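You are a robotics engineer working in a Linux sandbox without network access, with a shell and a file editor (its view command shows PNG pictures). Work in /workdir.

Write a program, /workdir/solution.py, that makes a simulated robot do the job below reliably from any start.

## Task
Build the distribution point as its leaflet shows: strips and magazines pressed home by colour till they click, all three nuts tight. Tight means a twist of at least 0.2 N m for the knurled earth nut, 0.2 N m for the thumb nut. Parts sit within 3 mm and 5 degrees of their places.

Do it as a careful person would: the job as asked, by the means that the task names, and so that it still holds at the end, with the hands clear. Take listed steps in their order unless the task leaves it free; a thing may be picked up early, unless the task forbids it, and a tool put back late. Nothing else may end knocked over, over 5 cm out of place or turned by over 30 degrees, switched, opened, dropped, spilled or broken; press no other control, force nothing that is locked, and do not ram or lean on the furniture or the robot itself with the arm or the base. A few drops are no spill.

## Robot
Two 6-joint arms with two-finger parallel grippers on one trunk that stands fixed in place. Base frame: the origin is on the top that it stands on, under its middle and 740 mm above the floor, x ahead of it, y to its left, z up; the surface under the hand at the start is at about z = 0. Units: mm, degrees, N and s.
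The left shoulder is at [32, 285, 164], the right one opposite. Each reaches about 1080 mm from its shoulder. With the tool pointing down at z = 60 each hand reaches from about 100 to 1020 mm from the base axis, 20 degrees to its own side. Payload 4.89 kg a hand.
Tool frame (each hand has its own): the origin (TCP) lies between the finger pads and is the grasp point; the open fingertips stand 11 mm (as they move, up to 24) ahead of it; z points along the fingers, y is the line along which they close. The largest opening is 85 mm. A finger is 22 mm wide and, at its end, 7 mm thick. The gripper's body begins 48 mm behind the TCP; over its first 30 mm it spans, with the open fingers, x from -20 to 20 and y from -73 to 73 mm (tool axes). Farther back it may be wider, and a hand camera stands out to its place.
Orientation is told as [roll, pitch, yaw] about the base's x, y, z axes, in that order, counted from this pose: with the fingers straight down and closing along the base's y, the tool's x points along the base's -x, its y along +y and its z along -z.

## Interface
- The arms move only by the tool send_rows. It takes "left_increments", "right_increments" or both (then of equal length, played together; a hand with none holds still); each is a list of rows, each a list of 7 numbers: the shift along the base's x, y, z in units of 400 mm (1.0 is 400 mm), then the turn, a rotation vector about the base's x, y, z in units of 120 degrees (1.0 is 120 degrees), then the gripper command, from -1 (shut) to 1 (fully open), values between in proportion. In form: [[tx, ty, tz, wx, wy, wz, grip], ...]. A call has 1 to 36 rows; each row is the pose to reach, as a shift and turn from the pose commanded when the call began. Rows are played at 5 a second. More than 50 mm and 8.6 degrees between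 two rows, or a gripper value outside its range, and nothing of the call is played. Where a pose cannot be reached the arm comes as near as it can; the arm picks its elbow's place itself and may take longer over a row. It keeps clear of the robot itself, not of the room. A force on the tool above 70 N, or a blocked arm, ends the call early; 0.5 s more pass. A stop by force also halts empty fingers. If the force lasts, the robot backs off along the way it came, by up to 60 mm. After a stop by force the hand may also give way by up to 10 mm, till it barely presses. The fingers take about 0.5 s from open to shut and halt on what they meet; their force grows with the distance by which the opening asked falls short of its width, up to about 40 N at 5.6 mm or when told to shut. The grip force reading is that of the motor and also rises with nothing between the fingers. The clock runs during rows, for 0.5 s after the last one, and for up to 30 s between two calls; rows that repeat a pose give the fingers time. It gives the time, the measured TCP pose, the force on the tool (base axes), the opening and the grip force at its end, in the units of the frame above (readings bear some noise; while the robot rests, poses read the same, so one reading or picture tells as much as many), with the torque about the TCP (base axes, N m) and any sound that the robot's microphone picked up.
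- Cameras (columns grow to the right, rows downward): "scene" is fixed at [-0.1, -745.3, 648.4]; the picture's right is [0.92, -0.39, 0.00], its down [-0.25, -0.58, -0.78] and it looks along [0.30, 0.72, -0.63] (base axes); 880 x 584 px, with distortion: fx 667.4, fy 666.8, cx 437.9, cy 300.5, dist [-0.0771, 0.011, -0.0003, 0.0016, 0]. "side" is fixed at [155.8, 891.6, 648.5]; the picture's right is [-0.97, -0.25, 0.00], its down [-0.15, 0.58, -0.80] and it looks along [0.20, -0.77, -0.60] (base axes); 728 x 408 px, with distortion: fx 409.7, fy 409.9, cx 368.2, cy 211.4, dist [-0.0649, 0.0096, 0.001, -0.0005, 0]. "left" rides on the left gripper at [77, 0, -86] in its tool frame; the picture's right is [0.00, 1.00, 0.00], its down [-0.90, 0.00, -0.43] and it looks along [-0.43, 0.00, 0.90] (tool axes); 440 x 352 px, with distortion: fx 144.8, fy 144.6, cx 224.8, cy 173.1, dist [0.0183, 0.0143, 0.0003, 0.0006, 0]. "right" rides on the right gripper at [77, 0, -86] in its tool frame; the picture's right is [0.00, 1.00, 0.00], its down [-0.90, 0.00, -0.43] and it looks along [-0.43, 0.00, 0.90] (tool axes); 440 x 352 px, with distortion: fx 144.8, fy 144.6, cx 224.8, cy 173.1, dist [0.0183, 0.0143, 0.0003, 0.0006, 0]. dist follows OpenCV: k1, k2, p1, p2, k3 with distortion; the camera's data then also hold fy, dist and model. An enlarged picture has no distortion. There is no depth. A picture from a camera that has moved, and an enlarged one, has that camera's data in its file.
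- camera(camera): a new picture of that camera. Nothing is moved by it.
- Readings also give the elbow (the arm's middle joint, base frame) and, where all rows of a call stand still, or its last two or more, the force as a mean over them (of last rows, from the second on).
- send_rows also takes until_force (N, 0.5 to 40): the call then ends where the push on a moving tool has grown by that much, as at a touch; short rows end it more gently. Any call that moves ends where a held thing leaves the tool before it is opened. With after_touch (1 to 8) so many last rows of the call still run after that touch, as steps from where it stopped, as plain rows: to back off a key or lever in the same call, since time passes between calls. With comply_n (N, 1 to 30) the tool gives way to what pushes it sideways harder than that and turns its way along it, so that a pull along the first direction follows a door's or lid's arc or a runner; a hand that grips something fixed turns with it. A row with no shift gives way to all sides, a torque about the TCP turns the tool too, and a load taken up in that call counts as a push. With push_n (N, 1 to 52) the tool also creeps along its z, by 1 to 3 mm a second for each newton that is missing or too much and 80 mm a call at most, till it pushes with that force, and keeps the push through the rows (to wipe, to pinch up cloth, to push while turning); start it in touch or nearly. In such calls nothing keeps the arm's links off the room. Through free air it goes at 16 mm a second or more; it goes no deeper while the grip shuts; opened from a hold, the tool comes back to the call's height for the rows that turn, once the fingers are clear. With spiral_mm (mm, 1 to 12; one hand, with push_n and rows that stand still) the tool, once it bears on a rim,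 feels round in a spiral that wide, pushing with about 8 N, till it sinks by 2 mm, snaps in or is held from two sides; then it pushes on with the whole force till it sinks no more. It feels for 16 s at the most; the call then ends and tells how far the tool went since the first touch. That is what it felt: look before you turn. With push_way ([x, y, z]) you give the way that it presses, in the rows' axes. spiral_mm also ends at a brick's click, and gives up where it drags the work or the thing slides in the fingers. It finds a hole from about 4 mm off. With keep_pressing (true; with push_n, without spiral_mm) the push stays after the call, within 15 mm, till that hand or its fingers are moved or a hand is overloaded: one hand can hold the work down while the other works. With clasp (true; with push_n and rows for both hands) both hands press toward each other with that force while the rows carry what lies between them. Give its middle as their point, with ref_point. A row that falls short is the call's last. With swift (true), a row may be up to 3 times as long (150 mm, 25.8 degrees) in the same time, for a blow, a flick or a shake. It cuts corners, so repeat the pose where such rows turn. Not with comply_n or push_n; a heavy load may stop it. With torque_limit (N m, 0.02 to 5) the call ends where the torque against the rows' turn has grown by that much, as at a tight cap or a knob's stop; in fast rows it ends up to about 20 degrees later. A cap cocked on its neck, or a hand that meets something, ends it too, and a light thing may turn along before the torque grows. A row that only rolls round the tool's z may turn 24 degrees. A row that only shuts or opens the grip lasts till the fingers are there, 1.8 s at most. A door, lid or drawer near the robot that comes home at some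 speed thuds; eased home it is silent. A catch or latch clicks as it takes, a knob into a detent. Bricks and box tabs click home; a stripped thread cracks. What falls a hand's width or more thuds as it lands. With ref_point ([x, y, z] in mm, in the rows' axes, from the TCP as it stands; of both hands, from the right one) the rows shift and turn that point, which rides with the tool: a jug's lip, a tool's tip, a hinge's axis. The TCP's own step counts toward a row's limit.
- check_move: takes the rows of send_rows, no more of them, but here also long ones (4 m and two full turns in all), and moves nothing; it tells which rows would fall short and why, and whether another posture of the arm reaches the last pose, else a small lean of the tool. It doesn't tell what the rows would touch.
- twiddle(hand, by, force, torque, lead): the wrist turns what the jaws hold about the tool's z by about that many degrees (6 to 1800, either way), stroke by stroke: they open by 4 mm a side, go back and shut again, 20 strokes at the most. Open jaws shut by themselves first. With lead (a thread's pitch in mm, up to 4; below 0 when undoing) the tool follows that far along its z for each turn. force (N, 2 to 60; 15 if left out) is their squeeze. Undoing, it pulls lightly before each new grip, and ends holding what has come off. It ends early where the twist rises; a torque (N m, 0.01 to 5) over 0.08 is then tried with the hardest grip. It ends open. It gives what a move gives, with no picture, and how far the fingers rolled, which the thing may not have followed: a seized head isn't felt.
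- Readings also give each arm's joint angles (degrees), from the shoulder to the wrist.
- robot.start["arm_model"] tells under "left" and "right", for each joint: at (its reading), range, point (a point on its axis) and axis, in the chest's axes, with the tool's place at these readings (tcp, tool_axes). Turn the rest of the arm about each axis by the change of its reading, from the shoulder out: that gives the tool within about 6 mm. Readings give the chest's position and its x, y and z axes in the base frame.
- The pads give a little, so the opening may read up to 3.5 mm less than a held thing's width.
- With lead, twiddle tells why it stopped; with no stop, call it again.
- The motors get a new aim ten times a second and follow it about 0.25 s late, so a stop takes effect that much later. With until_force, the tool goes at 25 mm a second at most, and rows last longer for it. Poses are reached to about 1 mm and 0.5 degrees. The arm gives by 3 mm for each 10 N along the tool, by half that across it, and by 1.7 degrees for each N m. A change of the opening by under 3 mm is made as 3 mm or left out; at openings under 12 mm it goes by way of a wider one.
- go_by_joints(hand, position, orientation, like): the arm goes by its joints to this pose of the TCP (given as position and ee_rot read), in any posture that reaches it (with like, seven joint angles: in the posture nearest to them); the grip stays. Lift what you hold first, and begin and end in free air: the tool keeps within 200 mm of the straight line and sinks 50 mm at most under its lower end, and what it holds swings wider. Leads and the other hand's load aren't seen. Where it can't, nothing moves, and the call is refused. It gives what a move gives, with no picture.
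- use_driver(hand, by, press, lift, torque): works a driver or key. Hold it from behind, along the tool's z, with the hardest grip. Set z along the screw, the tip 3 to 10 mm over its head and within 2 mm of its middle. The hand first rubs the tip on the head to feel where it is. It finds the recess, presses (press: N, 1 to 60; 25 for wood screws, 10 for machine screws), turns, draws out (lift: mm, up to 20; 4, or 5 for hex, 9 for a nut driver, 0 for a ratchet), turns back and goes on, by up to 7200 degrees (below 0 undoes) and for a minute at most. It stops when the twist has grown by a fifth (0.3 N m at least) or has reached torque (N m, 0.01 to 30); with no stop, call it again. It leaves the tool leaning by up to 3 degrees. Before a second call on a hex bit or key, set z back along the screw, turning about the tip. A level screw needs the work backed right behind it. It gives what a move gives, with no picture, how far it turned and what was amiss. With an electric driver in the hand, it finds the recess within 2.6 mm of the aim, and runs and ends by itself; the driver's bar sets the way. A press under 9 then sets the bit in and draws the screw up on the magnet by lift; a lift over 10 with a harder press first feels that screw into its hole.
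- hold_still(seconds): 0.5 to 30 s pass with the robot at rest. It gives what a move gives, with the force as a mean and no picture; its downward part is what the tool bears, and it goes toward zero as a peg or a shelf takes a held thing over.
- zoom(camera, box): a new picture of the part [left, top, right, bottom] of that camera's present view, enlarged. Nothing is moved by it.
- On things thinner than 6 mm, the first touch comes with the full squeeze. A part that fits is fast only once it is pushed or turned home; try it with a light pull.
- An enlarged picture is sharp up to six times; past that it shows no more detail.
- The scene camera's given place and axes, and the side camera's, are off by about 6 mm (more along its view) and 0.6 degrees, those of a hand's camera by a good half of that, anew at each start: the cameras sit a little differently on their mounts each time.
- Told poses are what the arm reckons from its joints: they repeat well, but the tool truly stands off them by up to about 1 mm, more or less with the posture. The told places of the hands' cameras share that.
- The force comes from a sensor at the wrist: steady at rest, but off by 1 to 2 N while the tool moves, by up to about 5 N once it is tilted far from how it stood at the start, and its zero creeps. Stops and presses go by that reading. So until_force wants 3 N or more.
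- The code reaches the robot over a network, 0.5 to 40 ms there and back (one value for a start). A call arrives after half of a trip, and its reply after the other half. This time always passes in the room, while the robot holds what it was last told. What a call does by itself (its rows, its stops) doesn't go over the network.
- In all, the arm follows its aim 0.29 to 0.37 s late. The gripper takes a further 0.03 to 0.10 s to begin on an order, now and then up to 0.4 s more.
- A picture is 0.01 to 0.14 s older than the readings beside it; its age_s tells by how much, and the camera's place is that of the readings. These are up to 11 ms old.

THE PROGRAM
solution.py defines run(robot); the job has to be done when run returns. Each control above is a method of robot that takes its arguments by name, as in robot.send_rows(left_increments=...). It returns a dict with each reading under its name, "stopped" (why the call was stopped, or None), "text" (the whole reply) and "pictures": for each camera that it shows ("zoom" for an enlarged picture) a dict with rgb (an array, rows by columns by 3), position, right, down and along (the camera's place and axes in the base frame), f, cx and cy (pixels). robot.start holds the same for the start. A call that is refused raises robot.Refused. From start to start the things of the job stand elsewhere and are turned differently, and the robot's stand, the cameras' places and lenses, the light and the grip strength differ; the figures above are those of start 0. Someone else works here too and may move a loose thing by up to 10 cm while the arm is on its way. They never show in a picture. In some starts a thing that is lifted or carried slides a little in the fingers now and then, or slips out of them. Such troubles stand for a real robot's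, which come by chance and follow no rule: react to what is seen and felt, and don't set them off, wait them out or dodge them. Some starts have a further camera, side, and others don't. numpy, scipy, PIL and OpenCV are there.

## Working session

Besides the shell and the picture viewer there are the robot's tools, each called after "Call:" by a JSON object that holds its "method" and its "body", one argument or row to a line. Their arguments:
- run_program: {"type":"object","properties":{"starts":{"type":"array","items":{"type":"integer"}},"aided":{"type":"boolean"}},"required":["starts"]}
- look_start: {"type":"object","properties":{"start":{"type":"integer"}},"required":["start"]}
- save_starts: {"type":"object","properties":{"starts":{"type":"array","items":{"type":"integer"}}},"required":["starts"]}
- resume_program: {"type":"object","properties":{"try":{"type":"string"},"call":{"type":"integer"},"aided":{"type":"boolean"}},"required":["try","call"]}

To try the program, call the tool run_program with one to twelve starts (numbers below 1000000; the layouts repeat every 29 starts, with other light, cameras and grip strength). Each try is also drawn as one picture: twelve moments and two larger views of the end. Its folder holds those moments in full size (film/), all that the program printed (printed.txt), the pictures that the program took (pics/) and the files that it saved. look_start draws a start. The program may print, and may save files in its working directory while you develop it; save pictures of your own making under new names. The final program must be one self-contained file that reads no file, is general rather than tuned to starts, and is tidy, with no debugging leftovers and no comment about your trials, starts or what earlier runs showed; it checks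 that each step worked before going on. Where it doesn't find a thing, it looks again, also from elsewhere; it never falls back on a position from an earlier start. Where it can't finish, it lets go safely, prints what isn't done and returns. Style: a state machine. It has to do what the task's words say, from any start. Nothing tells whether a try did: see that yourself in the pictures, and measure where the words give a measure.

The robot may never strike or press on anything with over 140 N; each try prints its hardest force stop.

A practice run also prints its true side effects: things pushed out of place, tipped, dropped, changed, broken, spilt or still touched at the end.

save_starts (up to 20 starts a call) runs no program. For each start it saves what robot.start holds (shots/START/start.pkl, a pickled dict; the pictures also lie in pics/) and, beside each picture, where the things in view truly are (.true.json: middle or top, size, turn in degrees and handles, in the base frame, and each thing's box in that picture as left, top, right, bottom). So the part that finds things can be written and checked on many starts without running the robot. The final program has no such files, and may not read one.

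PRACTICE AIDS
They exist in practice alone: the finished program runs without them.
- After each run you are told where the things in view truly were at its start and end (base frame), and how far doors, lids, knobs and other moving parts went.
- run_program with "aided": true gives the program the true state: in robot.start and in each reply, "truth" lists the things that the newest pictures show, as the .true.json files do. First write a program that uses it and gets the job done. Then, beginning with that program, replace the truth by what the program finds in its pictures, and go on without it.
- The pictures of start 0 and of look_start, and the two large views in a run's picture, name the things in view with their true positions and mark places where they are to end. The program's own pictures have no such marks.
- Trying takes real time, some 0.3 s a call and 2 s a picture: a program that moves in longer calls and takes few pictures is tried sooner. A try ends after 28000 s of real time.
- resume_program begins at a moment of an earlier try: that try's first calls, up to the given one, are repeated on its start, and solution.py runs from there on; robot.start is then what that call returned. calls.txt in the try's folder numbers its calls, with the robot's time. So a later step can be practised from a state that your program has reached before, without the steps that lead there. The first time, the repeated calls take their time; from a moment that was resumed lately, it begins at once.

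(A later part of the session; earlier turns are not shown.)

```bash
cd /workdir/dev; python3 sl.py 023_start19 85 250 | cut -c1-250
```

```text
see 86_33 lying earth bar q=0.84 like=0.86/1.0 d=[0.1 0.3 0.8 -0.1 0.1 0.1] at=[582.8 -488.0 0.8] yaw=163.8 up=[0 0 1] px=4.0 cpu=0.2
see 89_34 learn_hold earth bar q=0.79 like=0.00/0.0 d=[-0.6 -0.1 -0.3 -0.2 0.1 -0.1] at=[583.2 -487.4 0.6] yaw=163.9 up=[0 0 1] px=3.4 cpu=0.0
see 91_35 hold earth bar* q=0.88 like=0.00/0.0 d=[-0.1 0 0.1 0 0 0] at=[582.8 -487.3 70.9] yaw=163.8 up=[0 0 1] px=3.4 cpu=0.0
STATE carry earth bar right t=73 call=91 way=(105,30) hold=[-0.7 -0.1 -0.2 -0.2 0.1 -0.1]
TROUBLE in carry: the right arm did not get through: STOP 10 (right hand): the held thing left the tool; =meas
STATE recover earth bar right t=76 call=93 way=(105,30) hold=[-0.7 -0.1 -0.2 -0.2 0.1 -0.1]
STATE find earth bar right t=77 call=94 way=(105,30)
see 98_36 identify orange magazine~ q=0.74 like=0.80/1.0 d=[-9.2 -9.6 -0.1 0 0 4] at=[332.7 -559.2 -0.1] yaw=26.5 up=[0 0 1] px=1.6 cpu=0.2
see 99_37 identify green strip~ q=0.77 like=0.70/1.0 d=[0.4 1.7 0.1 -0.1 0.1 -3.6] at=[293.3 -438.9 0.1] yaw=86.4 up=[0 0 1] px=2.3 cpu=0.3
see 100_38 identify blue strip~ q=0.75 like=0.81/1.0 d=[-7.4 0.3 0.2 -0.1 0.1 1.5] at=[419.7 -469.1 0.2] yaw=91.5 up=[0 0 1] px=2.3 cpu=0.3
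see 101_39 identify earth bar~ q=0.69 like=0.81/1.0 d=[2.0 -5.2 6.8 -90.0 0.4 -0.4] at=[412.6 -344.0 6.8] yaw=44.5 up=[0 -1.0 0] px=2.4 cpu=0.2
see 106_40 identify second grommet~ q=0.93 like=0.95/1.0 d=[-0.2 0.8 0.3 0 0 4.5] at=[477.1 -408.5 0.3] yaw=19.5 up=[0 0 1] px=2.2 cpu=0.2
see 106_41 identify second thumb nut~ q=0.55 like=0.71/1.0 d=[-4.7 3.3 -0.1 0 0 5.9] at=[472.1 -407.3 -0.1] yaw=20.9 up=[0 0 1] px=2.2 cpu=0.0
see 107_42 identify second grommet~ q=0.93 like=0.94/1.0 d=[-0.2 -0.1 0.3 -0.1 0 -5.7] at=[475.0 -496.9 0.3] yaw=46.8 up=[0 0 1] px=2.3 cpu=0.2
see 113_43 identify second thumb nut~ q=0.82 like=0.90/1.0 d=[0.9 0.8 0.2 0 0 -9.9] at=[443.4 -198.5 0.2] yaw=-9.9 up=[0 0 1] px=2.3 cpu=0.0
see 114_44 identify second thumb nut~ q=0.85 like=0.92/1.0 d=[0.5 0.4 -0.1 0 0 7.6] at=[430.5 -256.4 -0.1] yaw=7.6 up=[0 0 1] px=2.3 cpu=0.0
see 115_45 rummage earth bar~ q=0.56 like=0.62/1.0 d=[6.1 2.5 -51.5 142.0 1.3 -0.5] at=[408.4 -333.9 3.1] yaw=43.6 up=[-0.1 0.6 -0.8] px=2.4 cpu=4.4
see 115_46 rummage earth bar~ q=0.74 like=0.82/1.0 d=[-4.0 -2.3 -6.6 38.1 -5.4 -0.2] at=[409.0 -340.6 12.3] yaw=44.2 up=[0 0 -1] px=2.5 cpu=1.3
see 116_47 rummage earth bar~ q=0.33 like=0.36/1.0 d=[-7.2 0.1 -22.4 -167.4 -2.8 -62.6] at=[442.7 -339.5 34.8] yaw=130.3 up=[0.4 0 -0.9] px=2.5 cpu=4.5
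see 117_48 rummage earth bar~ q=0.26 like=0.25/1.0 d=[8.7 -2.5 -26.6 57.5 -17.5 25.2] at=[442.2 -349.8 20.6] yaw=86.0 up=[0.4 0.8 0.5] px=2.4 cpu=4.6
see 118_49 rummage earth bar~ q=0.34 like=0.33/1.0 d=[-3.0 -2.9 2.6 173.8 8.6 0] at=[413.8 -343.0 58.5] yaw=7.8 up=[0.2 0.1 -1] px=2.8 cpu=5.8
see 119_50 rummage earth bar~ q=0.25 like=0.24/1.0 d=[4.2 -3.1 -48.1 117.4 -9.0 33.1] at=[433.3 -359.8 6.2] yaw=56.1 up=[0.4 0.8 -0.4] px=2.4 cpu=4.5
see 120_51 rummage earth bar~ q=0.32 like=0.31/1.0 d=[-5.9 -4.2 -52.7 141.3 -16.7 44] at=[396.6 -343.3 3.1] yaw=70.6 up=[0.4 0.5 -0.8] px=2.5 cpu=5.1
see 121_52 rummage earth bar~ q=0.33 like=0.33/1.0 d=[13.1 1.7 -45.2 134.7 -16.6 64.1] at=[449.6 -364.7 8] yaw=96.1 up=[0.5 0.5 -0.8] px=2.3 cpu=5.1
see 122_53 rummage earth bar~ q=0.39 like=0.39/1.0 d=[-13.8 0.1 -14.8 173.7 -1.6 -3.7] at=[427.6 -313.5 40.1] yaw=45.4 up=[0.1 0.1 -1] px=2.6 cpu=4.6
FOUND case [288.4 -237.3 48.8] 0.85; earth bar [409.0 -340.6 6.2] 0.74; earth nut [468.5 -336.1 7.5] 0.66; first grommet [477.1 -408.5 9.9] 0.93; second grommet [474.9 -496.9 9.9] 0.93; green strip [293.3 -438.9 15.8] 0.77; orange strip [212.3 -470.2
STATE approach earth bar right t=80 call=122 way=(105,30)
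see 125_54 lying earth bar q=0.53 like=0.51/1.0 d=[0 0.9 0.7 0 0 -0] at=[408.4 -340.0 12.8] yaw=44.1 up=[0 0 -1] px=3.8 cpu=0.3
see 125_55 lying earth bar q=0.59 like=0.57/1.0 d=[0 1.6 0.3 89.9 0.1 0.1] at=[411.9 -343.6 6.6] yaw=44.3 up=[0 -1.0 -0] px=3.7 cpu=1.3
STATE approach earth bar right t=131 call=125 way=(0,85)
see 131_56 lying earth bar q=0.81 like=0.84/1.0 d=[-0.5 1.2 -0.2 0 0.3 -0.1] at=[410.7 -343.2 6.7] yaw=44.2 up=[0 -1.0 0] px=3.2 cpu=0.3
see 131_57 lying earth bar q=0.81 like=0.84/1.0 d=[-0.5 1.2 -0.2 0 0.3 -0.1] at=[410.7 -343.2 6.7] yaw=44.2 up=[0 -1.0 0] px=3.2 cpu=1.1
STATE grip earth bar left t=144 call=131 way=(122,28)
see 134_58 lying earth bar q=0.87 like=0.83/1.0 d=[-0.1 -0.1 -0.9 0 0.3 -0.2] at=[410.7 -343.3 6] yaw=44.0 up=[0 -1.0 0] px=4.2 cpu=0.2
see 137_59 learn_hold earth bar q=0.98 like=0.00/0.0 d=[0.4 0 -0.5 -0.1 0.9 -0.2] at=[411.1 -343.6 6.8] yaw=44.1 up=[0 -1.0 0] px=3.5 cpu=0.0
see 139_60 hold earth bar* q=0.78 like=0.00/0.0 d=[0.1 0 0 0 -0.1 -0] at=[410.8 -342.9 76.3] yaw=44.2 up=[0 -1.0 0] px=3.5 cpu=0.0
STATE put_down earth bar left t=155 call=139 way=(122,28) hold=[0.5 0 -0.6 0 0.8 -0.2]
STATE let_go earth bar left t=159 call=141 way=(122,28) hold=[0.5 0 -0.6 0 0.8 -0.2]
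STATE approach earth bar left t=170 call=145 way=(122,28)
see 148_61 lying earth bar q=0.82 like=0.69/1.0 d=[-0.7 0.3 0 -0.4 0 -0.7] at=[460.6 113.8 6.9] yaw=-0.5 up=[0 -1.0 -0] px=3.7 cpu=0.2
see 148_62 lying earth bar q=0.82 like=0.69/1.0 d=[-0.7 0.3 0 -0.4 0 -0.7] at=[460.6 113.8 6.9] yaw=-0.5 up=[0 -1.0 -0] px=3.7 cpu=0.8
STATE grip earth bar left t=174 call=148 way=(1,85)
see 151_63 lying earth bar q=0.79 like=0.66/1.0 d=[-0.1 0 -0.2 -0.5 -0.2 0.3] at=[460.5 113.8 6.7] yaw=-0.2 up=[0 -1.0 -0] px=4.3 cpu=0.3
see 154_64 learn_hold earth bar q=0.91 like=0.00/0.0 d=[-0.6 0 0.6 0 -0.6 -0.2] at=[460.0 113.1 6.7] yaw=0.2 up=[0 -1.0 -0] px=3.6 cpu=0.0
see 156_65 hold earth bar* q=0.91 like=0.00/0.0 d=[0 0 0 0.0 0 0] at=[459.9 112.7 76.5] yaw=0.1 up=[0 -1.0 -0] px=3.6 cpu=0.1
STATE put_down earth bar left t=185 call=156 way=(1,85) hold=[-0.6 0 0.6 0 -0.5 -0.2]
STATE let_go earth bar left t=193 call=159 way=(1,85) hold=[-0.6 0 0.6 0 -0.5 -0.2]
STATE approach earth bar left t=204 call=163 way=(1,85)
see 166_66 lying earth bar q=0.84 like=0.84/1.0 d=[0.3 0.7 0.6 0 -0.1 0.2] at=[461.6 119.1 0.6] yaw=-179.5 up=[0 0 1] px=3.1 cpu=0.2
see 166_67 lying earth bar q=0.84 like=0.84/1.0 d=[0.3 0.7 0.6 0 -0.1 0.2] at=[461.6 119.1 0.6] yaw=-179.5 up=[0 0 1] px=3.1 cpu=0.7
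STATE grip earth bar left t=208 call=166 way=(105,30)
see 169_68 lying earth bar q=0.86 like=0.85/1.0 d=[0 -0.1 -0.5 -0.1 -0.2 -0] at=[461.5 119.2 -0.5] yaw=-179.5 up=[0 0 1] px=4.0 cpu=0.2
see 172_69 learn_hold earth bar q=0.86 like=0.00/0.0 d=[-0.1 0.1 0.1 -0.1 0.8 0.1] at=[461.3 119.4 -0.1] yaw=-179.5 up=[0 0 1] px=3.4 cpu=0.0
see 174_70 hold earth bar* q=0.89 like=0.00/0.0 d=[0 0 0 0 0.0 0] at=[460.5 119.7 69.5] yaw=-179.5 up=[0 0 1] px=3.4 cpu=0.0
STATE carry earth bar left t=218 call=174 way=(105,30) hold=[-0.1 0.1 0.1 -0.1 0.8 0.1]
see 179_71 lying case q=0.85 like=0.78/0.9 d=[-0.7 -2.2 -0.7 0 -0.1 -0.3] at=[286.1 -237.1 -0.7] yaw=-82.1 up=[0 0 1] px=0.8 cpu=0.5
see 180_72 hold earth bar* q=0.80 like=0.00/0.0 d=[0 0 0 0 0.1 0] at=[229.2 -245.7 120.4] yaw=97.9 up=[0 0 1] px=3.4 cpu=0.0
STATE line_up earth bar left t=224 call=180 way=(105,30) hold=[-0.1 0.1 0.1 0 0.9 0.2]
see 183_73 hold earth bar* q=0.88 like=0.00/0.0 d=[0 0 0 0.0 -0.1 -0] at=[227.1 -245.9 58.6] yaw=97.9 up=[0 0 1] px=3.4 cpu=0.0
see 184_74 seat case q=0.96 like=0.00/0.0 d=[0.3 0.2 0.2 0 0 0] at=[286.4 -237.3 -0.4] yaw=-82.1 up=[0 0 1] px=2.4 cpu=0.1
STATE press earth bar left t=229 call=185 way=(105,30) hold=[-0.1 0.1 0.1 0 0.9 0.2]
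sink 6.0 -> height 1.72 side [1.0 0.3]
sink 10.0 -> height 1.02 side [1.2 0]
height 1.02
STATE release earth bar left t=234 call=187 way=(105,30) hold=[-0.1 0.1 0.1 0 0.9 0.2]
STATE check earth bar left t=240 call=190 way=(105,30)
see 191_75 lying case q=0.84 like=0.77/0.9 d=[-0.5 -0.1 -0.5 0 -0.1 0] at=[286.2 -236.8 -0.5] yaw=-82.1 up=[0 0 1] px=0.8 cpu=0.5
see 192_76 seated earth bar q=0.77 like=0.78/0.9 d=[0.2 0.5 1.5 -0.4 1.1 -0.1] at=[227.2 -245.1 23] yaw=-82.1 up=[0 0 1] px=3.1 cpu=0.3
STATE approach earth nut left t=240 call=192 way=None
see 195_77 lying earth nut q=0.23 like=0.13/1.0 d=[-12.5 -2.9 0 0.0 0 -0] at=[457.1 -342.0 0] yaw=13.9 up=[0 0 1] px=4.4 cpu=0.1
see 195_78 lying earth nut q=0.23 like=0.31/1.0 d=[-13.5 -12.6 5.6 -54.2 -77.7 -54.2] at=[462.7 -357.8 13.1] yaw=-35.0 up=[1.0 0 0] px=4.5 cpu=0.9
TROUBLE in approach: the earth nut is not where it was
STATE recover earth nut left t=245 call=195 way=(27,42)
STATE find earth nut left t=247 call=196 way=(27,42)
see 202_79 identify orange magazine~ q=0.68 like=0.81/0.7 d=[-7.0 1.9 -0.1 0 -0.1 -3.3] at=[333.0 -558.6 -0.1] yaw=26.7 up=[0 0 1] px=1.9 cpu=0.2
see 204_80 identify blue strip~ q=0.77 like=0.75/1.0 d=[0.4 0.2 0.1 -0.1 0 1.5] at=[419.8 -468.8 0.1] yaw=91.5 up=[0 0 1] px=2.4 cpu=0.3
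see 205_81 identify second grommet~ q=0.92 like=0.96/1.0 d=[0.1 0.2 0.2 -0.1 0 1.8] at=[475.0 -496.6 0.2] yaw=46.8 up=[0 0 1] px=2.5 cpu=0.2
see 206_82 identify second grommet~ q=0.95 like=0.95/1.0 d=[0.2 1.2 0.4 0 0 -3] at=[477.2 -408.1 0.4] yaw=19.5 up=[0 0 1] px=2.4 cpu=0.2
see 207_83 identify earth bar~ q=0.18 like=0.15/1.0 d=[8.3 -0.3 0 0 0 2.3] at=[458.3 -357.1 -0] yaw=2.3 up=[0 0 1] px=2.5 cpu=0.3
see 207_84 identify earth nut~ q=0.74 like=0.93/1.0 d=[9.0 0 12.9 -5.2 -89.9 -5.2] at=[459.0 -356.7 12.9] yaw=-9.4 up=[1.0 0 0] px=2.6 cpu=0.4
see 209_85 identify second thumb nut~ q=0.59 like=0.69/1.0 d=[-3.7 1.7 -0.1 0 0 3.8] at=[711.3 -350.0 -0.1] yaw=3.8 up=[0 0 1] px=1.9 cpu=0.0
see 210_86 identify second thumb nut~ q=0.74 like=0.79/1.0 d=[0.6 0.3 0.1 0 0.0 -9.5] at=[430.6 -256.5 0.1] yaw=-9.5 up=[0 0 1] px=2.6 cpu=0.0
see 211_87 rummage earth nut~ q=0.68 like=0.71/1.0 d=[1.0 0.3 -26.2 70.1 64.8 72.5] at=[443.9 -355.2 24.1] yaw=86.6 up=[0 1.0 -0] px=2.7 cpu=2.2
see 211_88 rummage earth nut~ q=0.75 like=0.94/1.0 d=[0.1 0.3 -0.8 12.8 176.6 10.5] at=[458.9 -356.6 13] yaw=84.8 up=[0 -1.0 -0] px=2.6 cpu=0.5
see 212_89 rummage earth nut~ q=0.33 like=0.05/1.0 d=[2.5 -5.0 -15.3 72.2 55.9 50.2] at=[623.3 -295.5 32.5] yaw=90.7 up=[0 0.8 0.5] px=2.2 cpu=2.0
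FOUND case [286.2 -236.7 47.7] 1.00; earth nut [451.2 -355.9 13] 0.75 MISSING []
STATE approach earth nut left t=256 call=212 way=(27,42)
see 215_90 lying earth nut q=0.80 like=0.91/1.0 d=[0.4 0.8 -0.1 0.1 0 0.7] at=[458.1 -356.1 12.9] yaw=85.5 up=[0 -1.0 0] px=4.5 cpu=0.1
see 215_91 lying earth nut q=0.80 like=0.91/1.0 d=[0.4 0.8 -0.1 0.1 0 0.7] at=[458.1 -356.1 12.9] yaw=85.5 up=[0 -1.0 0] px=4.5 cpu=0.9
STATE grip earth nut right t=269 call=215 way=(2,42)
see 218_92 lying earth nut q=0.85 like=0.95/1.0 d=[-0.1 -0.2 0.1 -0.2 0 -1.2] at=[458.3 -356.4 13.1] yaw=84.3 up=[0 -1.0 -0] px=6.4 cpu=0.1
TROUBLE in grip: the fingers shut to 16.0 mm,which is not its width
STATE recover earth nut right t=278 call=220 way=(2,42)
STATE approach earth nut right t=285 call=224 way=(2,42)
see 228_93 lying earth nut q=0.79 like=0.91/1.0 d=[-1.2 0 -0.1 0 0 -0.4] at=[458.2 -357.6 12.9] yaw=83.9 up=[0 -1.0 0] px=4.5 cpu=0.1
see 228_94 lying earth nut q=0.79 like=0.91/1.0 d=[-1.2 0 -0.1 0 0 -0.4] at=[458.2 -357.6 12.9] yaw=83.9 up=[0 -1.0 0] px=4.5 cpu=0.9
STATE grip earth nut right t=291 call=228 way=(7,42)
see 231_95 lying earth nut q=0.83 like=0.92/1.0 d=[0 0.1 -0.2 0.2 0 0.4] at=[458.1 -357.5 12.8] yaw=84.3 up=[0 -1.0 0] px=6.3 cpu=0.1
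TROUBLE in grip: the fingers shut to 16.0 mm,which is not its width
STATE recover earth nut right t=300 call=233 way=(7,42)
STATE approach earth nut right t=307 call=237 way=(7,42)
see 242_96 lying earth nut q=0.76 like=0.92/1.0 d=[1.7 0.3 0 -0.2 0 1.1] at=[457.9 -355.7 13] yaw=85.4 up=[0 -1.0 -0] px=4.7 cpu=0.1
see 242_97 lying earth nut q=0.76 like=0.92/1.0 d=[1.7 0.3 0 -0.2 0 1.1] at=[457.9 -355.7 13] yaw=85.4 up=[0 -1.0 -0] px=4.7 cpu=0.9
STATE grip earth nut left t=317 call=242 way=(7,42)
see 245_98 lying earth nut q=0.80 like=0.94/1.0 d=[0.3 0.3 0 0.1 0 -4.2] at=[457.6 -355.9 12.9] yaw=81.1 up=[0 -1.0 0] px=6.3 cpu=0.1
TROUBLE in grip: the fingers shut to 16.0 mm,which is not its width
STATE recover earth nut left t=326 call=247 way=(7,42)
```

```bash
cd /workdir/dev; python3 sl.py 023_start20 195 360 | cut -c1-230
```

```text
STATE let_go first grommet right t=385 call=195 way=(35,31) hold=[-0.3 0.1 -0.6 0.3 0.1 -0.2]
STATE approach first grommet right t=396 call=199 way=(35,31)
see 205_59 lying first grommet q=0.95 like=0.96/1.0 d=[0.6 0.7 0.1 0.1 0.1 -0.4] at=[420.4 -160.1 0.1] yaw=-0.3 up=[0 0 1] px=4.3 cpu=0.2
STATE grip first grommet left t=413 call=205 way=(32,31)
see 208_60 lying first grommet q=0.84 like=0.78/1.0 d=[0.1 -0.1 -0.1 0 0.1 0] at=[420.5 -160.2 -0.1] yaw=-0.2 up=[0 0 1] px=6.4 cpu=0.1
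see 211_61 learn_hold first grommet q=0.63 like=0.00/0.0 d=[-1.1 -0.1 -0.1 1.0 0.1 0.3] at=[420.2 -162.8 1.2] yaw=-9.8 up=[0 -0.2 1] px=6.1 cpu=0.0
see 213_62 hold first grommet* q=0.82 like=0.00/0.0 d=[-0.1 0 0.0 0 0.0 -0.1] at=[420.8 -162.8 71.2] yaw=-9.7 up=[0 -0.2 1] px=6.1 cpu=0.0
STATE carry first grommet left t=423 call=213 way=(32,31) hold=[-1.2 5.0 0.5 13.0 0.2 0.2]
see 219_63 hold first grommet* q=0.83 like=0.00/0.0 d=[0.1 0 0 0 -0.1 0.1] at=[199.8 -356.2 119.7] yaw=-73.8 up=[0 0 1] px=6.1 cpu=0.0
STATE line_up first grommet left t=431 call=219 way=(32,31) hold=[-1.1 5.0 0.5 13.0 0.1 0.3]
see 224_64 hold first grommet* q=0.84 like=0.00/0.0 d=[0 0 0 0 -0.1 0] at=[208.2 -400.6 45.6] yaw=-74.3 up=[0 0 1] px=6.1 cpu=0.0
see 225_65 seat case q=0.94 like=0.00/0.0 d=[0.4 0.7 0.5 0 -0.2 0.3] at=[278.7 -312.4 -0.1] yaw=-73.6 up=[0 0 1] px=5.9 cpu=0.1
STATE press first grommet left t=437 call=226 way=(32,31) hold=[-1.1 5.0 0.5 13.0 0 0.3]
sink 6.0 -> height 18.75 side [-1.1 0.1]
sink 12.0 -> height 18.35 side [-1.0 0.5]
sink 18 -> height 6.55 side [0.5 -4.5]
TROUBLE in press: it did not go home,and is 6.5 mm over its seat
STATE recover first grommet left t=448 call=230 way=(32,31) hold=[-1.1 5.0 0.5 13.0 0 0.3]
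STATE carry first grommet left t=453 call=232 way=(32,31) hold=[-1.1 5.0 0.5 13.0 0 0.3]
see 236_66 hold first grommet* q=0.72 like=0.00/0.0 d=[0.2 -0.2 -0.1 -0.1 -0.5 0.8] at=[201.4 -356.4 119.2] yaw=-74.4 up=[0 0 1] px=6.1 cpu=0.0
STATE line_up first grommet left t=455 call=236 way=(32,31) hold=[-1.0 4.8 0.4 12.8 -0.3 1.1]
see 241_67 hold first grommet* q=0.73 like=0.00/0.0 d=[0 -0.1 0 -0.1 -0.1 0.4] at=[208.9 -400.8 47.2] yaw=-73.6 up=[0 0 1] px=6.1 cpu=0.0
see 241_68 hold first grommet* q=0.76 like=0.00/0.0 d=[0.1 -0.4 -0.1 -1.1 -0.1 0] at=[209.2 -400.6 47.2] yaw=-72.6 up=[0 0 1] px=6.1 cpu=0.1
see 242_69 seat case q=0.78 like=0.00/0.0 d=[1.8 0.2 -0.1 0 0 0.8] at=[278.2 -313.1 -0.2] yaw=-72.8 up=[0 0 1] px=5.5 cpu=0.1
see 244_70 hold first grommet* q=0.70 like=0.00/0.0 d=[0.1 -0.1 -0.1 -0.1 -0.2 0.3] at=[208.9 -402.0 46] yaw=-72.8 up=[0 0 1] px=6.0 cpu=0.0
see 244_71 hold first grommet* q=0.74 like=0.00/0.0 d=[0.7 -0.2 -0.7 -0.2 -1.4 0.3] at=[208.8 -401.8 46.4] yaw=-72.7 up=[0 0 1] px=6.0 cpu=0.1
see 245_72 seat case q=0.97 like=0.00/0.0 d=[3.1 0 0.0 0 -0.1 0] at=[279.1 -316.1 -0.3] yaw=-72.8 up=[0 0 1] px=5.5 cpu=0.1
see 247_73 hold first grommet* q=0.69 like=0.00/0.0 d=[0 0 -0.1 0 -0.1 0] at=[211.1 -405.3 45.6] yaw=-72.7 up=[0 0 1] px=5.9 cpu=0.0
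see 247_74 hold first grommet* q=0.72 like=0.00/0.0 d=[0.6 -0.1 -0.6 -0.1 -1.2 0] at=[211.0 -405.1 46] yaw=-72.7 up=[0 0 1] px=5.9 cpu=0.1
see 248_75 seat case q=0.94 like=0.00/0.0 d=[0.6 0.3 -0.2 0 -0.1 0] at=[279.5 -316.6 -0.6] yaw=-72.8 up=[0 0 1] px=5.6 cpu=0.1
STATE press first grommet left t=464 call=249 way=(32,31) hold=[-0.9 4.5 0.2 12.6 -0.6 1.9]
sink 6.0 -> height 19.07 side [-0.8 -0.1]
sink 12.0 -> height 18.27 side [-1.2 0.8]
sink 18 -> height 3.87 side [1.6 -7.2]
TROUBLE in press: it did not go home,and is 3.9 mm over its seat
STATE recover first grommet left t=476 call=253 way=(32,31) hold=[-0.9 4.5 0.2 12.6 -0.6 1.9]
STATE carry first grommet left t=481 call=255 way=(32,31) hold=[-0.9 4.5 0.2 12.6 -0.6 1.9]
STATE put_down first grommet left t=481 call=255 way=(32,31) hold=[-0.9 4.5 0.2 12.6 -0.6 1.9]
STATE let_go first grommet left t=495 call=258 way=(32,31) hold=[-0.9 4.5 0.2 12.6 -0.6 1.9]
STATE approach first grommet left t=507 call=262 way=(32,31)
see 266_76 lying first grommet q=0.95 like=0.94/1.0 d=[1.9 0.5 0.3 0 0 0.8] at=[421.2 -158.8 0.3] yaw=45.6 up=[0 0 1] px=4.5 cpu=0.2
STATE grip first grommet left t=523 call=266 way=(66,31)
see 269_77 lying first grommet q=0.88 like=0.85/1.0 d=[0.4 -0.2 0.1 0 0 0.1] at=[421.6 -158.7 0.1] yaw=45.7 up=[0 0 1] px=6.4 cpu=0.2
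see 272_78 learn_hold first grommet q=0.61 like=0.00/0.0 d=[-0.5 -0.1 0 0 0 -0.1] at=[422.9 -160.3 0.5] yaw=54.5 up=[0 -0.1 1] px=6.1 cpu=0.0
see 274_79 hold first grommet* q=0.70 like=0.00/0.0 d=[-0.1 0 0 0 0.1 0.1] at=[422.8 -160.1 70.3] yaw=54.5 up=[0 -0.1 1] px=6.0 cpu=0.0
STATE carry first grommet left t=533 call=274 way=(66,31) hold=[-0.6 -5.3 0.5 -12.1 0 -0]
STATE put_down first grommet left t=533 call=274 way=(66,31) hold=[-0.6 -5.3 0.5 -12.1 0 -0]
STATE let_go first grommet left t=541 call=276 way=(66,31) hold=[-0.6 -5.3 0.5 -12.1 0 -0]
STATE approach first grommet left t=553 call=280 way=(66,31)
see 283_80 lying first grommet q=0.66 like=0.64/1.0 d=[-0.2 -0.7 0 0.1 0 1.1] at=[300.1 199.2 0] yaw=46.0 up=[0 0 1] px=4.4 cpu=0.1
see 283_81 lying first grommet q=0.66 like=0.64/1.0 d=[-0.2 -0.7 0 0.1 0 1.1] at=[300.1 199.2 0] yaw=46.0 up=[0 0 1] px=4.4 cpu=1.2
STATE grip first grommet left t=558 call=283 way=(67,31)
TROUBLE in grip: the open fingers met something
STATE recover first grommet left t=563 call=285 way=(67,31)
STATE approach first grommet left t=568 call=288 way=(67,31)
see 294_82 lying first grommet q=0.88 like=0.89/1.0 d=[0.6 0.5 0.2 0 0 0.1] at=[300.1 200.0 0.2] yaw=46.1 up=[0 0 1] px=4.4 cpu=0.1
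STATE grip first grommet right t=588 call=294 way=(0,31)
see 297_83 lying first grommet q=0.87 like=0.82/1.0 d=[-0.2 -0.1 0.6 0.1 -0.1 0] at=[300.1 199.8 0.6] yaw=46.1 up=[0 0 1] px=5.8 cpu=0.1
see 300_84 learn_hold first grommet q=0.77 like=0.00/0.0 d=[0.2 0.1 -0.4 0.3 0.3 -0.1] at=[299.8 199.3 1.1] yaw=46.5 up=[0 0 1] px=4.6 cpu=0.0
see 302_85 hold first grommet* q=0.90 like=0.00/0.0 d=[-0.1 0 0.1 -0.1 0 -0] at=[299.8 199.3 70.5] yaw=46.5 up=[0 0 1] px=4.6 cpu=0.0
STATE carry first grommet right t=597 call=302 way=(0,31) hold=[0.1 0.1 -0.4 0.2 0.2 -0.1]
STATE put_down first grommet right t=597 call=302 way=(0,31) hold=[0.1 0.1 -0.4 0.2 0.2 -0.1]
STATE let_go first grommet right t=606 call=304 way=(0,31) hold=[0.1 0.1 -0.4 0.2 0.2 -0.1]
STATE approach first grommet right t=618 call=308 way=(0,31)
see 311_86 lying first grommet q=0.91 like=0.91/1.0 d=[0.3 -0.6 0.2 0.1 0 -0.1] at=[419.8 -159.8 0.2] yaw=179.7 up=[0 0 1] px=4.3 cpu=0.2
STATE grip first grommet right t=624 call=311 way=(5,31)
see 314_87 lying first grommet q=0.83 like=0.74/1.0 d=[-0.2 0.2 0.5 0.1 0 -0] at=[419.9 -160.0 0.5] yaw=179.7 up=[0 0 1] px=6.0 cpu=0.2
see 317_88 learn_hold first grommet q=0.96 like=0.00/0.0 d=[0.5 0.2 -0.3 0.4 -0.2 -0.3] at=[419.8 -159.8 0.9] yaw=179.8 up=[0 0 1] px=4.8 cpu=0.0
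see 319_89 hold first grommet* q=0.86 like=0.00/0.0 d=[0 0 0 0.0 -0.1 0.1] at=[419.4 -159.7 70.9] yaw=179.7 up=[0 0 1] px=4.7 cpu=0.0
STATE carry first grommet right t=634 call=319 way=(5,31) hold=[0.5 0.1 -0.3 0.4 -0.3 -0.2]
STATE put_down first grommet right t=634 call=319 way=(5,31) hold=[0.5 0.1 -0.3 0.4 -0.3 -0.2]
STATE let_go first grommet right t=642 call=321 way=(5,31) hold=[0.5 0.1 -0.3 0.4 -0.3 -0.2]
STATE approach first grommet right t=654 call=325 way=(5,31)
see 330_90 lying first grommet q=0.85 like=0.78/1.0 d=[1.1 -1.1 0.1 0 0 -0.3] at=[301.8 160.4 0.1] yaw=89.9 up=[0 0 1] px=4.4 cpu=0.1
STATE grip first grommet left t=669 call=330 way=(69,31)
TROUBLE in grip: the open fingers met something
STATE recover first grommet left t=673 call=332 way=(69,31)
STATE approach first grommet left t=679 call=335 way=(69,31)
see 340_91 lying first grommet q=0.88 like=0.88/1.0 d=[0.1 0.8 0.3 0 -0.1 0.2] at=[300.9 160.5 0.3] yaw=90.1 up=[0 0 1] px=4.3 cpu=0.1
STATE grip first grommet right t=694 call=340 way=(10,31)
see 343_92 lying first grommet q=0.72 like=0.60/0.9 d=[-0.1 0 0.7 0 -0.2 -0] at=[301.0 160.4 0.7] yaw=90.1 up=[0 0 1] px=6.2 cpu=0.1
see 346_93 learn_hold first grommet q=0.84 like=0.00/0.0 d=[-0.7 0.2 -0.1 0.6 -0.1 0.2] at=[301.3 160.5 0.9] yaw=90.0 up=[0 0 1] px=4.8 cpu=0.0
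see 348_94 hold first grommet* q=0.84 like=0.00/0.0 d=[0 0 0.1 -0.1 0 0.1] at=[301.4 160.9 70.6] yaw=90.0 up=[0 0 1] px=4.8 cpu=0.0
STATE carry first grommet right t=704 call=348 way=(10,31) hold=[-0.7 0.2 0 0.5 -0.1 0.3]
STATE put_down first grommet right t=704 call=348 way=(10,31) hold=[-0.7 0.2 0 0.5 -0.1 0.3]
STATE let_go first grommet right t=712 call=350 way=(10,31) hold=[-0.7 0.2 0 0.5 -0.1 0.3]
STATE give_up first grommet right t=723 call=354 way=(10,31)
STATE recover first grommet right t=723 call=354 way=(10,31)
STATE finish first grommet right t=724 call=355 way=(10,31)
```

```bash
cd /workdir/dev; python3 sl.py 023_start16 95 215 | cut -c1-200 | grep -v "identify" | head -90; grep -A3 "STATE press.*grommet" ../runs/02[0-3]*/log.txt | grep "sink 6\|STATE press" | sed 's/.*runs\///; s/log.txt.## *//' | cut -c1-150 | paste - - | sed 's/STATE press//; s/t=[0-9]* call=[0-9]*//; s/\t[0-9a-z_/]*//'
```

```text
FOUND case [308.3 -430.0 48.8] 0.83; earth bar [561.7 -759.5 6.1] 0.82; earth nut [475.1 -519.0 7.6] 0.87; first grommet [491.7 -569.3 9.5] 0.89; second grommet [374.8 -778.9 9.5] 0.89; green strip [3
STATE approach earth bar right t=74 call=109 way=None
see 112_37 lying earth bar q=0.83 like=0.81/1.0 d=[3.4 1.2 1.6 0 0.1 -0.2] at=[558.4 -758.1 1.6] yaw=138.0 up=[0 0 1] px=3.7 cpu=0.2
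STATE grip earth bar right t=90 call=112 way=(138,30)
see 115_38 lying earth bar q=0.89 like=0.87/1.0 d=[0.1 -0.2 1.5 0 0.0 0.2] at=[558.5 -757.9 1.5] yaw=138.1 up=[0 0 1] px=5.7 cpu=0.2
see 118_39 learn_hold earth bar q=0.83 like=0.00/0.0 d=[0.7 0 -0.9 0 0.4 0.1] at=[557.9 -756.7 1.9] yaw=137.8 up=[0 0 1] px=4.5 cpu=0.0
see 120_40 hold earth bar* q=0.89 like=0.00/0.0 d=[0 0 0 0.0 0 -0] at=[557.8 -756.9 72.5] yaw=137.8 up=[0 0 1] px=4.5 cpu=0.0
STATE carry earth bar right t=100 call=120 way=(138,30) hold=[0.7 0 -0.9 0 0.4 0.1]
see 123_41 lying case q=0.87 like=0.87/1.0 d=[-1.8 -1.9 0.6 0.2 0 0] at=[306.5 -428.3 0.6] yaw=-88.4 up=[0 0 1] px=0.7 cpu=0.5
see 124_42 hold earth bar* q=0.85 like=0.00/0.0 d=[0.1 0 0.0 0 0.0 -0.1] at=[293.0 -439.9 119.7] yaw=-88.2 up=[0 0 1] px=4.5 cpu=0.0
STATE line_up earth bar right t=106 call=124 way=(138,30) hold=[0.7 0 -0.9 0 0.4 0]
see 129_43 hold earth bar* q=0.84 like=0.00/0.0 d=[-0.1 0 0.1 0 0 0.1] at=[247.7 -430.3 61.3] yaw=-88.4 up=[0 0 1] px=4.5 cpu=0.0
see 130_44 seat case q=0.82 like=0.00/0.0 d=[0.5 -0.4 1.0 0 0.1 -0] at=[306.1 -428.8 1.6] yaw=-88.4 up=[0 0 1] px=2.7 cpu=0.1
see 132_45 hold earth bar* q=0.82 like=0.00/0.0 d=[-0.1 0 0.1 0 0 0] at=[247.7 -430.2 61.2] yaw=-88.4 up=[0 0 1] px=4.5 cpu=0.0
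see 133_46 seat case q=0.78 like=0.00/0.0 d=[-0.2 0 0.1 0 0 -0] at=[306.1 -428.6 1.6] yaw=-88.4 up=[0 0 1] px=2.7 cpu=0.1
see 135_47 hold earth bar* q=0.83 like=0.00/0.0 d=[-0.1 0 0.1 0 0 0] at=[247.6 -430.1 61.2] yaw=-88.4 up=[0 0 1] px=4.5 cpu=0.0
see 136_48 seat case q=0.84 like=0.00/0.0 d=[-0.1 0 0.1 0 0 -0] at=[306.0 -428.5 1.7] yaw=-88.4 up=[0 0 1] px=2.7 cpu=0.1
see 138_49 hold earth bar* q=0.82 like=0.00/0.0 d=[-0.1 0 0.1 0 0 0] at=[247.6 -429.9 61.2] yaw=-88.4 up=[0 0 1] px=4.5 cpu=0.0
see 139_50 seat case q=0.85 like=0.00/0.0 d=[0 0 0 0 0 -0] at=[306.0 -428.5 1.7] yaw=-88.4 up=[0 0 1] px=2.7 cpu=0.1
TROUBLE in line_up: it could not be lined up
STATE recover earth bar right t=117 call=140 way=(138,30) hold=[0.4 0 -0.4 -0.2 0.3 0.2]
STATE carry earth bar right t=119 call=142 way=(138,30) hold=[0.4 0 -0.4 -0.2 0.3 0.2]
see 145_51 lying case q=0.88 like=0.89/1.0 d=[-0.2 0.4 0.7 0.1 0 0] at=[306.4 -428.3 0.7] yaw=-88.4 up=[0 0 1] px=0.7 cpu=0.6
see 146_52 hold earth bar* q=0.82 like=0.00/0.0 d=[0 0 0 0 0.0 -0.1] at=[289.7 -438.1 122.3] yaw=-88.5 up=[0 0 1] px=4.5 cpu=0.0
STATE line_up earth bar right t=121 call=146 way=(138,30) hold=[0.5 0 -0.5 -0.2 0.3 0.1]
see 151_53 hold earth bar* q=0.82 like=0.00/0.0 d=[0 0 0 0 0 0] at=[247.6 -431.0 61.2] yaw=-88.5 up=[0 0 1] px=4.5 cpu=0.0
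see 152_54 seat case q=0.81 like=0.00/0.0 d=[-0.1 -0.4 1.0 0 0 -0] at=[306.0 -428.3 1.7] yaw=-88.4 up=[0 0 1] px=2.7 cpu=0.1
see 154_55 hold earth bar* q=0.82 like=0.00/0.0 d=[0 0 0 0 0 0] at=[247.6 -431.0 61.2] yaw=-88.5 up=[0 0 1] px=4.5 cpu=0.0
see 155_56 seat case q=0.83 like=0.00/0.0 d=[0.2 0 0 0 0 0] at=[306.0 -428.4 1.7] yaw=-88.4 up=[0 0 1] px=2.7 cpu=0.1
see 157_57 hold earth bar* q=0.83 like=0.00/0.0 d=[0 0 0 0 0 0] at=[247.6 -430.9 61.2] yaw=-88.5 up=[0 0 1] px=4.5 cpu=0.0
see 158_58 seat case q=0.84 like=0.00/0.0 d=[0 0 0 0 0 0] at=[306.0 -428.4 1.7] yaw=-88.4 up=[0 0 1] px=2.7 cpu=0.1
see 160_59 hold earth bar* q=0.82 like=0.00/0.0 d=[0 0 0 0 0 0] at=[247.6 -430.9 61.1] yaw=-88.5 up=[0 0 1] px=4.5 cpu=0.0
see 161_60 seat case q=0.86 like=0.00/0.0 d=[0 0 0 0 0 -0] at=[306.0 -428.4 1.7] yaw=-88.4 up=[0 0 1] px=2.7 cpu=0.1
TROUBLE in line_up: it could not be lined up
STATE recover earth bar right t=132 call=162 way=(138,30) hold=[0.4 -0.1 -0.3 -0.2 0.3 0.2]
STATE carry earth bar right t=134 call=164 way=(138,30) hold=[0.4 -0.1 -0.3 -0.2 0.3 0.2]
see 167_61 lying case q=0.87 like=0.88/1.0 d=[-0.1 0.6 0.8 0.2 0.1 -0] at=[306.6 -428.3 0.8] yaw=-88.4 up=[0 0 1] px=0.7 cpu=0.6
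see 168_62 hold earth bar* q=0.82 like=0.00/0.0 d=[0 0 0 0 0.0 -0.1] at=[290.3 -437.4 121.6] yaw=-88.4 up=[0 0 1] px=4.5 cpu=0.0
STATE line_up earth bar right t=136 call=168 way=(138,30) hold=[0.4 -0.1 -0.3 -0.2 0.3 0.1]
see 173_63 hold earth bar* q=0.85 like=0.00/0.0 d=[0 0 0 0 0 0.1] at=[247.7 -430.7 61.7] yaw=-88.4 up=[0 0 1] px=4.5 cpu=0.0
see 174_64 seat case q=0.77 like=0.00/0.0 d=[-0.1 -0.7 0.4 0 0 -0] at=[305.9 -428.2 1.3] yaw=-88.4 up=[0 0 1] px=2.6 cpu=0.1
see 176_65 hold earth bar* q=0.83 like=0.00/0.0 d=[0 0 0 0 0 0] at=[247.8 -430.7 61.7] yaw=-88.4 up=[0 0 1] px=4.5 cpu=0.0
see 177_66 seat case q=0.82 like=0.00/0.0 d=[-0.1 0 0.1 0 0 0] at=[305.9 -428.1 1.3] yaw=-88.4 up=[0 0 1] px=2.6 cpu=0.1
see 179_67 hold earth bar* q=0.82 like=0.00/0.0 d=[0 0 0 0.0 0 0] at=[247.8 -430.7 61.7] yaw=-88.5 up=[0 0 1] px=4.5 cpu=0.0
see 180_68 seat case q=0.83 like=0.00/0.0 d=[0 0 0.0 0 0 -0] at=[305.9 -428.2 1.3] yaw=-88.4 up=[0 0 1] px=2.6 cpu=0.1
see 182_69 hold earth bar* q=0.81 like=0.00/0.0 d=[0 0 0 0 0 0] at=[247.8 -430.6 61.7] yaw=-88.5 up=[0 0 1] px=4.5 cpu=0.0
see 183_70 seat case q=0.85 like=0.00/0.0 d=[0 0 0.0 0 0 0] at=[305.9 -428.1 1.3] yaw=-88.4 up=[0 0 1] px=2.6 cpu=0.1
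TROUBLE in line_up: it could not be lined up
STATE recover earth bar right t=147 call=184 way=(138,30) hold=[0.3 -0.1 -0.3 -0.2 0.3 0.2]
STATE carry earth bar right t=149 call=186 way=(138,30) hold=[0.3 -0.1 -0.3 -0.2 0.3 0.2]
STATE put_down earth bar right t=149 call=186 way=(138,30) hold=[0.3 -0.1 -0.3 -0.2 0.3 0.2]
STATE let_go earth bar right t=161 call=189 way=(138,30) hold=[0.3 -0.1 -0.3 -0.2 0.3 0.2]
STATE approach earth bar right t=172 call=193 way=(138,30)
see 198_71 lying earth bar q=0.81 like=0.85/1.0 d=[-1.7 0.6 -0.2 0 0.1 -0.3] at=[418.7 -160.3 -0.2] yaw=44.9 up=[0 0 1] px=3.1 cpu=0.2
STATE grip earth bar left t=184 call=198 way=(105,30)
see 201_72 lying earth bar q=0.87 like=0.82/1.0 d=[-0.2 -0.1 -0.9 0 -0.3 0.1] at=[418.6 -160.5 -0.9] yaw=45.0 up=[0 0 1] px=4.0 cpu=0.2
see 204_73 learn_hold earth bar q=0.85 like=0.00/0.0 d=[-0.3 -0.1 0.1 0 0.1 -0] at=[418.3 -160.1 -1] yaw=45.2 up=[0 0 1] px=3.4 cpu=0.0
see 206_74 hold earth bar* q=0.77 like=0.00/0.0 d=[0 0 0 0 0 0.1] at=[418.1 -159.9 68.9] yaw=45.1 up=[0 0 1] px=3.4 cpu=0.0
STATE carry earth bar left t=193 call=206 way=(105,30) hold=[-0.2 -0.1 0.1 0 0.1 0]
see 215_75 lying case q=0.87 like=0.79/0.9 d=[1.5 -0.4 -0.2 0.1 -0.1 -0.1] at=[305.5 -429.6 -0.2] yaw=-88.5 up=[0 0 1] px=0.8 cpu=0.5
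020_start2/ first grommet right  way=(0, 0, 0, 0, 16) hold=[0.5 0.0 -0.2 -0.0 0.1 -0.1] 6.0 -> height -0.89 side [-0.6 -0.2] 
020_start2/ second grommet right  way=(0, 0, 0, 0, 16) hold=[0.3 0.0 1.9 0.1 -0.5 0.1] 6.0 -> height -1.93 side [0.0 -0.0] 
020_start3/ first grommet left  way=(0, 0, 0, 0, 16) hold=[-0.3 0.1 -0.2 0.2 0.2 -0.1] 6.0 -> height 0.77 side [1.0 -0.3] 
020_start3/ second grommet left  way=(0, 0, 0, 0, 16) hold=[0.1 -0.0 2.0 -0.3 0.7 -0.2] 6.0 -> height 0.68 side [0.8 -0.6] 
020_start5/ first grommet right  way=(0, 0, 0, 0, 16) hold=[0.3 -0.2 -0.4 -0.6 0.2 -0.2] 6.0 -> height -0.02 side [1.1 -0.3] 
020_start5/ second grommet right  way=(0, 0, 0, 0, 16) hold=[0.1 -0.2 -0.7 -0.4 -0.2 -0.1] 6.0 -> height -0.86 side [0.0 -0.2] 
021_start12/ second grommet left  way=(35, 31) hold=[0.2 0.1 1.7 0.1 -0.1 0.1] 6.0 -> height 0.35 side [-0.9 -0.4] 
021_start14/ first grommet left  way=(35, 31) hold=[-0.2 0.1 0.1 0.2 -0.4 0.2] 6.0 -> height 0.74 side [0.6 -0.3] 
021_start14/ second grommet right  way=(35, 31) hold=[-0.0 -0.1 -0.1 -0.5 0.1 0.2] 6.0 -> height -1.50 side [0.7 0.1] 
021_start6/ first grommet left  way=(35, 31) hold=[-0.2 0.2 0.3 0.4 0.1 0.0] 6.0 -> height 17.68 side [-0.7 0.5] 
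021_start6/ second grommet right  way=(5, 31) hold=[0.2 0.0 0.5 0.1 0.2 -0.0] 6.0 -> height 19.11 side [0.3 -0.3] 
021_start9/ first grommet right  way=(35, 31) hold=[-1.2 -0.0 -0.6 -0.1 -0.2 0.0] 6.0 -> height -1.09 side [-0.1 -0.1] 
022_start23/ first grommet right  way=(0, 31) hold=[-0.6 -0.0 -0.3 0.3 -0.3 -0.4] 6.0 -> height 14.14 side [0.7 -0.1] 
022_start25/ second grommet left  way=(35, 31) hold=[-0.4 0.3 -0.0 0.7 0.1 0.2] 6.0 -> height 18.13 side [-0.0 -0.5] 
023_start16/ first grommet right  way=(60, 31) hold=[0.2 -0.1 0.1 -0.3 0.2 0.1] 6.0 -> height -0.36 side [0.2 0.7] 
023_start16/ second grommet right  way=(25, 31) hold=[0.5 0.2 -0.2 0.5 0.0 -0.1] 6.0 -> height -0.80 side [0.2 0.1] 
023_start20/ first grommet left  way=(32, 31) hold=[-1.1 5.0 0.5 13.0 0.0 0.3] 6.0 -> height 18.75 side [-1.1 0.1] 
023_start20/ first grommet left  way=(32, 31) hold=[-0.9 4.5 0.2 12.6 -0.6 1.9] 6.0 -> height 19.07 side [-0.8 -0.1] 
023_start56/ first grommet right  way=(0, 31) hold=[0.1 -0.0 0.8 -0.2 0.0 0.0] 6.0 -> height 17.40 side [0.2 0.6] 
023_start56/ second grommet right  way=(35, 31) hold=[0.8 -0.0 1.8 -0.1 -0.4 -0.0] 6.0 -> height -1.06 side [-0.3 0.7] 
```

```bash
cd /workdir/dev; python3 sl.py 023_start16 124 141 j | grep -v "^see" | cut -c1-330; python3 sl.py 023_start20 224 231 j | grep -v "^see"| cut -c1-500; grep -h -A6 "STATE press.*grommet" ../runs/023_start56/log.txt ../runs/021_start6/log.txt | grep -i "sink\|spiral" | cut -c1-100
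```

```text
STATE line_up earth bar right t=106 call=124 way=(138,30) hold=[0.7 0 -0.9 0 0.4 0]
#125 R check_move {right: 3r [-46.6,9.7,-60.4,0.4,0.2,-0.2,-1]} -> every row is in reach
#126 R {right: 4r [-46.6,9.7,-60.4,0.4,0.2,-0.2,-1]} -> t108.3; p[248.5,-451.3,89]; r[0,-30.5,91.8]; F[-0.5,0.1,-2.2]; M[0.05,-0.03,-0.07]; w14.1; ff37.4; joint angles: [-71.7,-33.1,0,149.3,86.8,81.7,-165.6]
#127 R {right: 2r [0,-0,0,-0,-0,-0,-1]} -> t109.4; p[248.6,-451.2,89]; r[0,-30.5,91.7]; F[-0.3,0.1,-2.2]; mF[-0.33,0.06,-2.03]; M[0.06,0,-0.06]; w14.1; ff37.4; joint angles: [-71.7,-33.1,0,149.3,86.8,81.6,-165.6]
#128 R {right: 2r [-1.6,0.1,-1.2,-0.1,-0.2,-0.1,-1]} -> t110.5; p[248.6,-451.2,89]; r[0,-30.5,91.7]; F[-0.4,0.1,-2.2]; M[0.06,-0.01,-0.05]; w14.1; ff37.3; joint angles: [-71.7,-33.1,0,149.3,86.8,81.6,-165.6]
#131 R {right: 2r [-1.7,-0.2,-0.9,-0,-0.1,-0,-1]} -> t112.1; p[248.6,-451.2,89]; r[0,-30.5,91.7]; F[-0.3,0,-2.1]; M[0.06,0.01,-0.05]; w14.1; ff37.7; joint angles: [-71.7,-33.1,0,149.3,86.8,81.6,-165.6]
#134 R {right: 2r [-1.7,-0.1,-0.7,-0.1,-0.1,-0,-1]} -> t113.7; p[248.6,-451.2,89]; r[0,-30.5,91.7]; F[-0.3,-0.2,-2]; M[0.07,-0.01,-0.06]; w14.1; ff37.9; joint angles: [-71.7,-33.1,0,149.3,86.8,81.6,-165.6]
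#137 R {right: 2r [-1.7,-0.1,-0.6,-0.1,-0.2,-0.1,-1]} -> t115.3; p[248.6,-451.2,89]; r[0,-30.5,91.7]; F[-0.2,-0.4,-1.9]; M[0.09,0.01,-0.05]; w14.1; ff38.1; joint angles: [-71.7,-33.1,0,149.3,86.8,81.6,-165.6]
#140 R {right: 2r [-1.7,-0.1,-0.5,-0.1,-0.2,-0.1,-1]} -> t116.9; p[248.6,-451.2,89]; r[0,-30.5,91.7]; F[-0.2,-0.2,-2.2]; M[0.1,0.01,-0.03]; w14.1; ff37.8; joint angles: [-71.7,-33.1,0,149.3,86.8,81.6,-165.6]
TROUBLE in line_up: it could not be lined up
STATE recover earth bar right t=117 call=140 way=(138,30) hold=[0.4 0 -0.4 -0.2 0.3 0.2]
#141 R hold_still {seconds: 0.5} -> t117.9; p[248.6,-451.2,89]; r[0,-30.5,91.7]; F[-0.2,0,-2.1]; mF[-0.31,0.04,-2.06]; M[0.06,0.01,-0.05]; w14.1; ff37.9; joint angles: [-71.7,-33.1,0,149.3,86.8,81.6,-165.6]
#226 L {left: 2r [0.2,-0.1,0.6,-0,-0.2,0.6,-1]} -> t437.3; p[202.6,-383.3,78.1]; r[1.3,-45.4,-73.4]; F[-1,0.3,1.3]; M[0.12,-0.01,0.1]; w15.5; ff32.8; joint angles: [70.1,44.5,0,93.2,183.1,88.9,-2.3]
STATE press first grommet left t=437 call=226 way=(32,31) hold=[-1.1 5.0 0.5 13.0 0 0.3]
#227 L {left: 15r [0,0,-40.1,0,0,0,-1],until_force: 6.0} -> t439.4; p[202.6,-383.1,62]; r[1.2,-45.3,-73.4]; F[-2,1.1,2.3]; M[0.18,-0.04,0.19]; w15.5; ff32.7; joint angles: [70.1,46.1,0,93.3,184.7,88.9,-2.3]; STOP 8 (left hand): FORCE;
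sink 6.0 -> height 18.75 side [-1.1 0.1]
#228 L {left: 10r [0,0,-26.9,0,0,0,-1],until_force: 12.0} -> t440.9; p[202.7,-382.7,61.6]; r[1.4,-45.5,-73.6]; F[-1.6,0.7,2.5]; M[0.14,-0.05,0.16]; w15.5; ff32.7; joint angles: [70.1,46.2,0,93.4,185.2,88.9,-2.4]; STOP 4 (left hand): FORCE;
sink 12.0 -> height 18.35 side [-1.0 0.5]
#229 L {left: 2r [0,0,0,0,0,0,-1],push_n: 10,spiral_mm: 3} -> t447.2; p[204.2,-387.9,50.5]; r[1.2,-44.9,-73.3]; F[-2,1,1.8]; mF[-2.62,4.55,6.43]; M[0.25,-0.05,0.22]; w15.1; ff32.7; joint angles: [70.2,47.6,0,92.2,184.7,89,-2.2]; left hand out of reach,approached as far as the arm can: row 2 (row 2: the arm would meet the robots body; short by 0 mm and 0 degrees); the left tool went since the first touch: [1.2,-4.8,-11.2]; STOP 2 (left hand): it sank and bears again,or is held from two sides; =me
#230 L {left: 7r [0,0,-17.5,0,0,0,-1],until_force: 18} -> t448.4; p[204.2,-387.7,49.8]; r[1.2,-45,-73.3]; F[-2.1,0.7,1.9]; M[0.15,-0.08,0.21]; w15.1; ff32.9; joint angles: [70.2,47.7,0,92.2,184.9,89,-2.2]; left hand out of reach,approached as far as the arm can: row 2 (row 2: the arm would meet the robots body; short by 5.0 mm and 0 degrees)
sink 18 -> height 6.55 side [0.5 -4.5]
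TROUBLE in press: it did not go home,and is 6.5 mm over its seat
STATE recover first grommet left t=448 call=230 way=(32,31) hold=[-1.1 5.0 0.5 13.0 0 0.3]
#231 R hold_still {seconds: 0.5} -> t449.4; p[11.5,-772.9,441.8]; r[0.2,0,-120.1]; F[0.1,0.5,0.3]; mF[0.23,0.49,0.17]; M[-0.07,0,0]; w24.8; ff0.1; joint angles: [-120.1,-19.7,0,91.9,72.2,89.8,0]
##   sink 6.0 -> height 17.40 side [0.2 0.6] 
##   sink 12.0 -> height 17.10 side [0.2 0.7] 
#192 R send_rows {'right_increments': '2r [0.0, 0.0, 0.0, 0.0, 0.0, 0.0, -1.0]', 'push_n': 10, 'spir
##   sink 6.0 -> height -1.06 side [-0.3 0.7] 
##   sink 18 -> height -1.16 side [-0.2 0.9] 
##   sink 6.0 -> height 17.68 side [-0.7 0.5] 
##   sink 12.0 -> height 0.28 side [-0.8 0.3] 
##   sink 18 -> height 0.28 side [-0.7 0.3] 
##   sink 6.0 -> height 19.11 side [0.3 -0.3] 
##   sink 12.0 -> height 17.91 side [-0.0 -0.1] 
#978 R send_rows {'right_increments': '2r [0.0, 0.0, 0.0, 0.0, 0.0, 0.0, -1.0]', 'push_n': 10, 'spir
```

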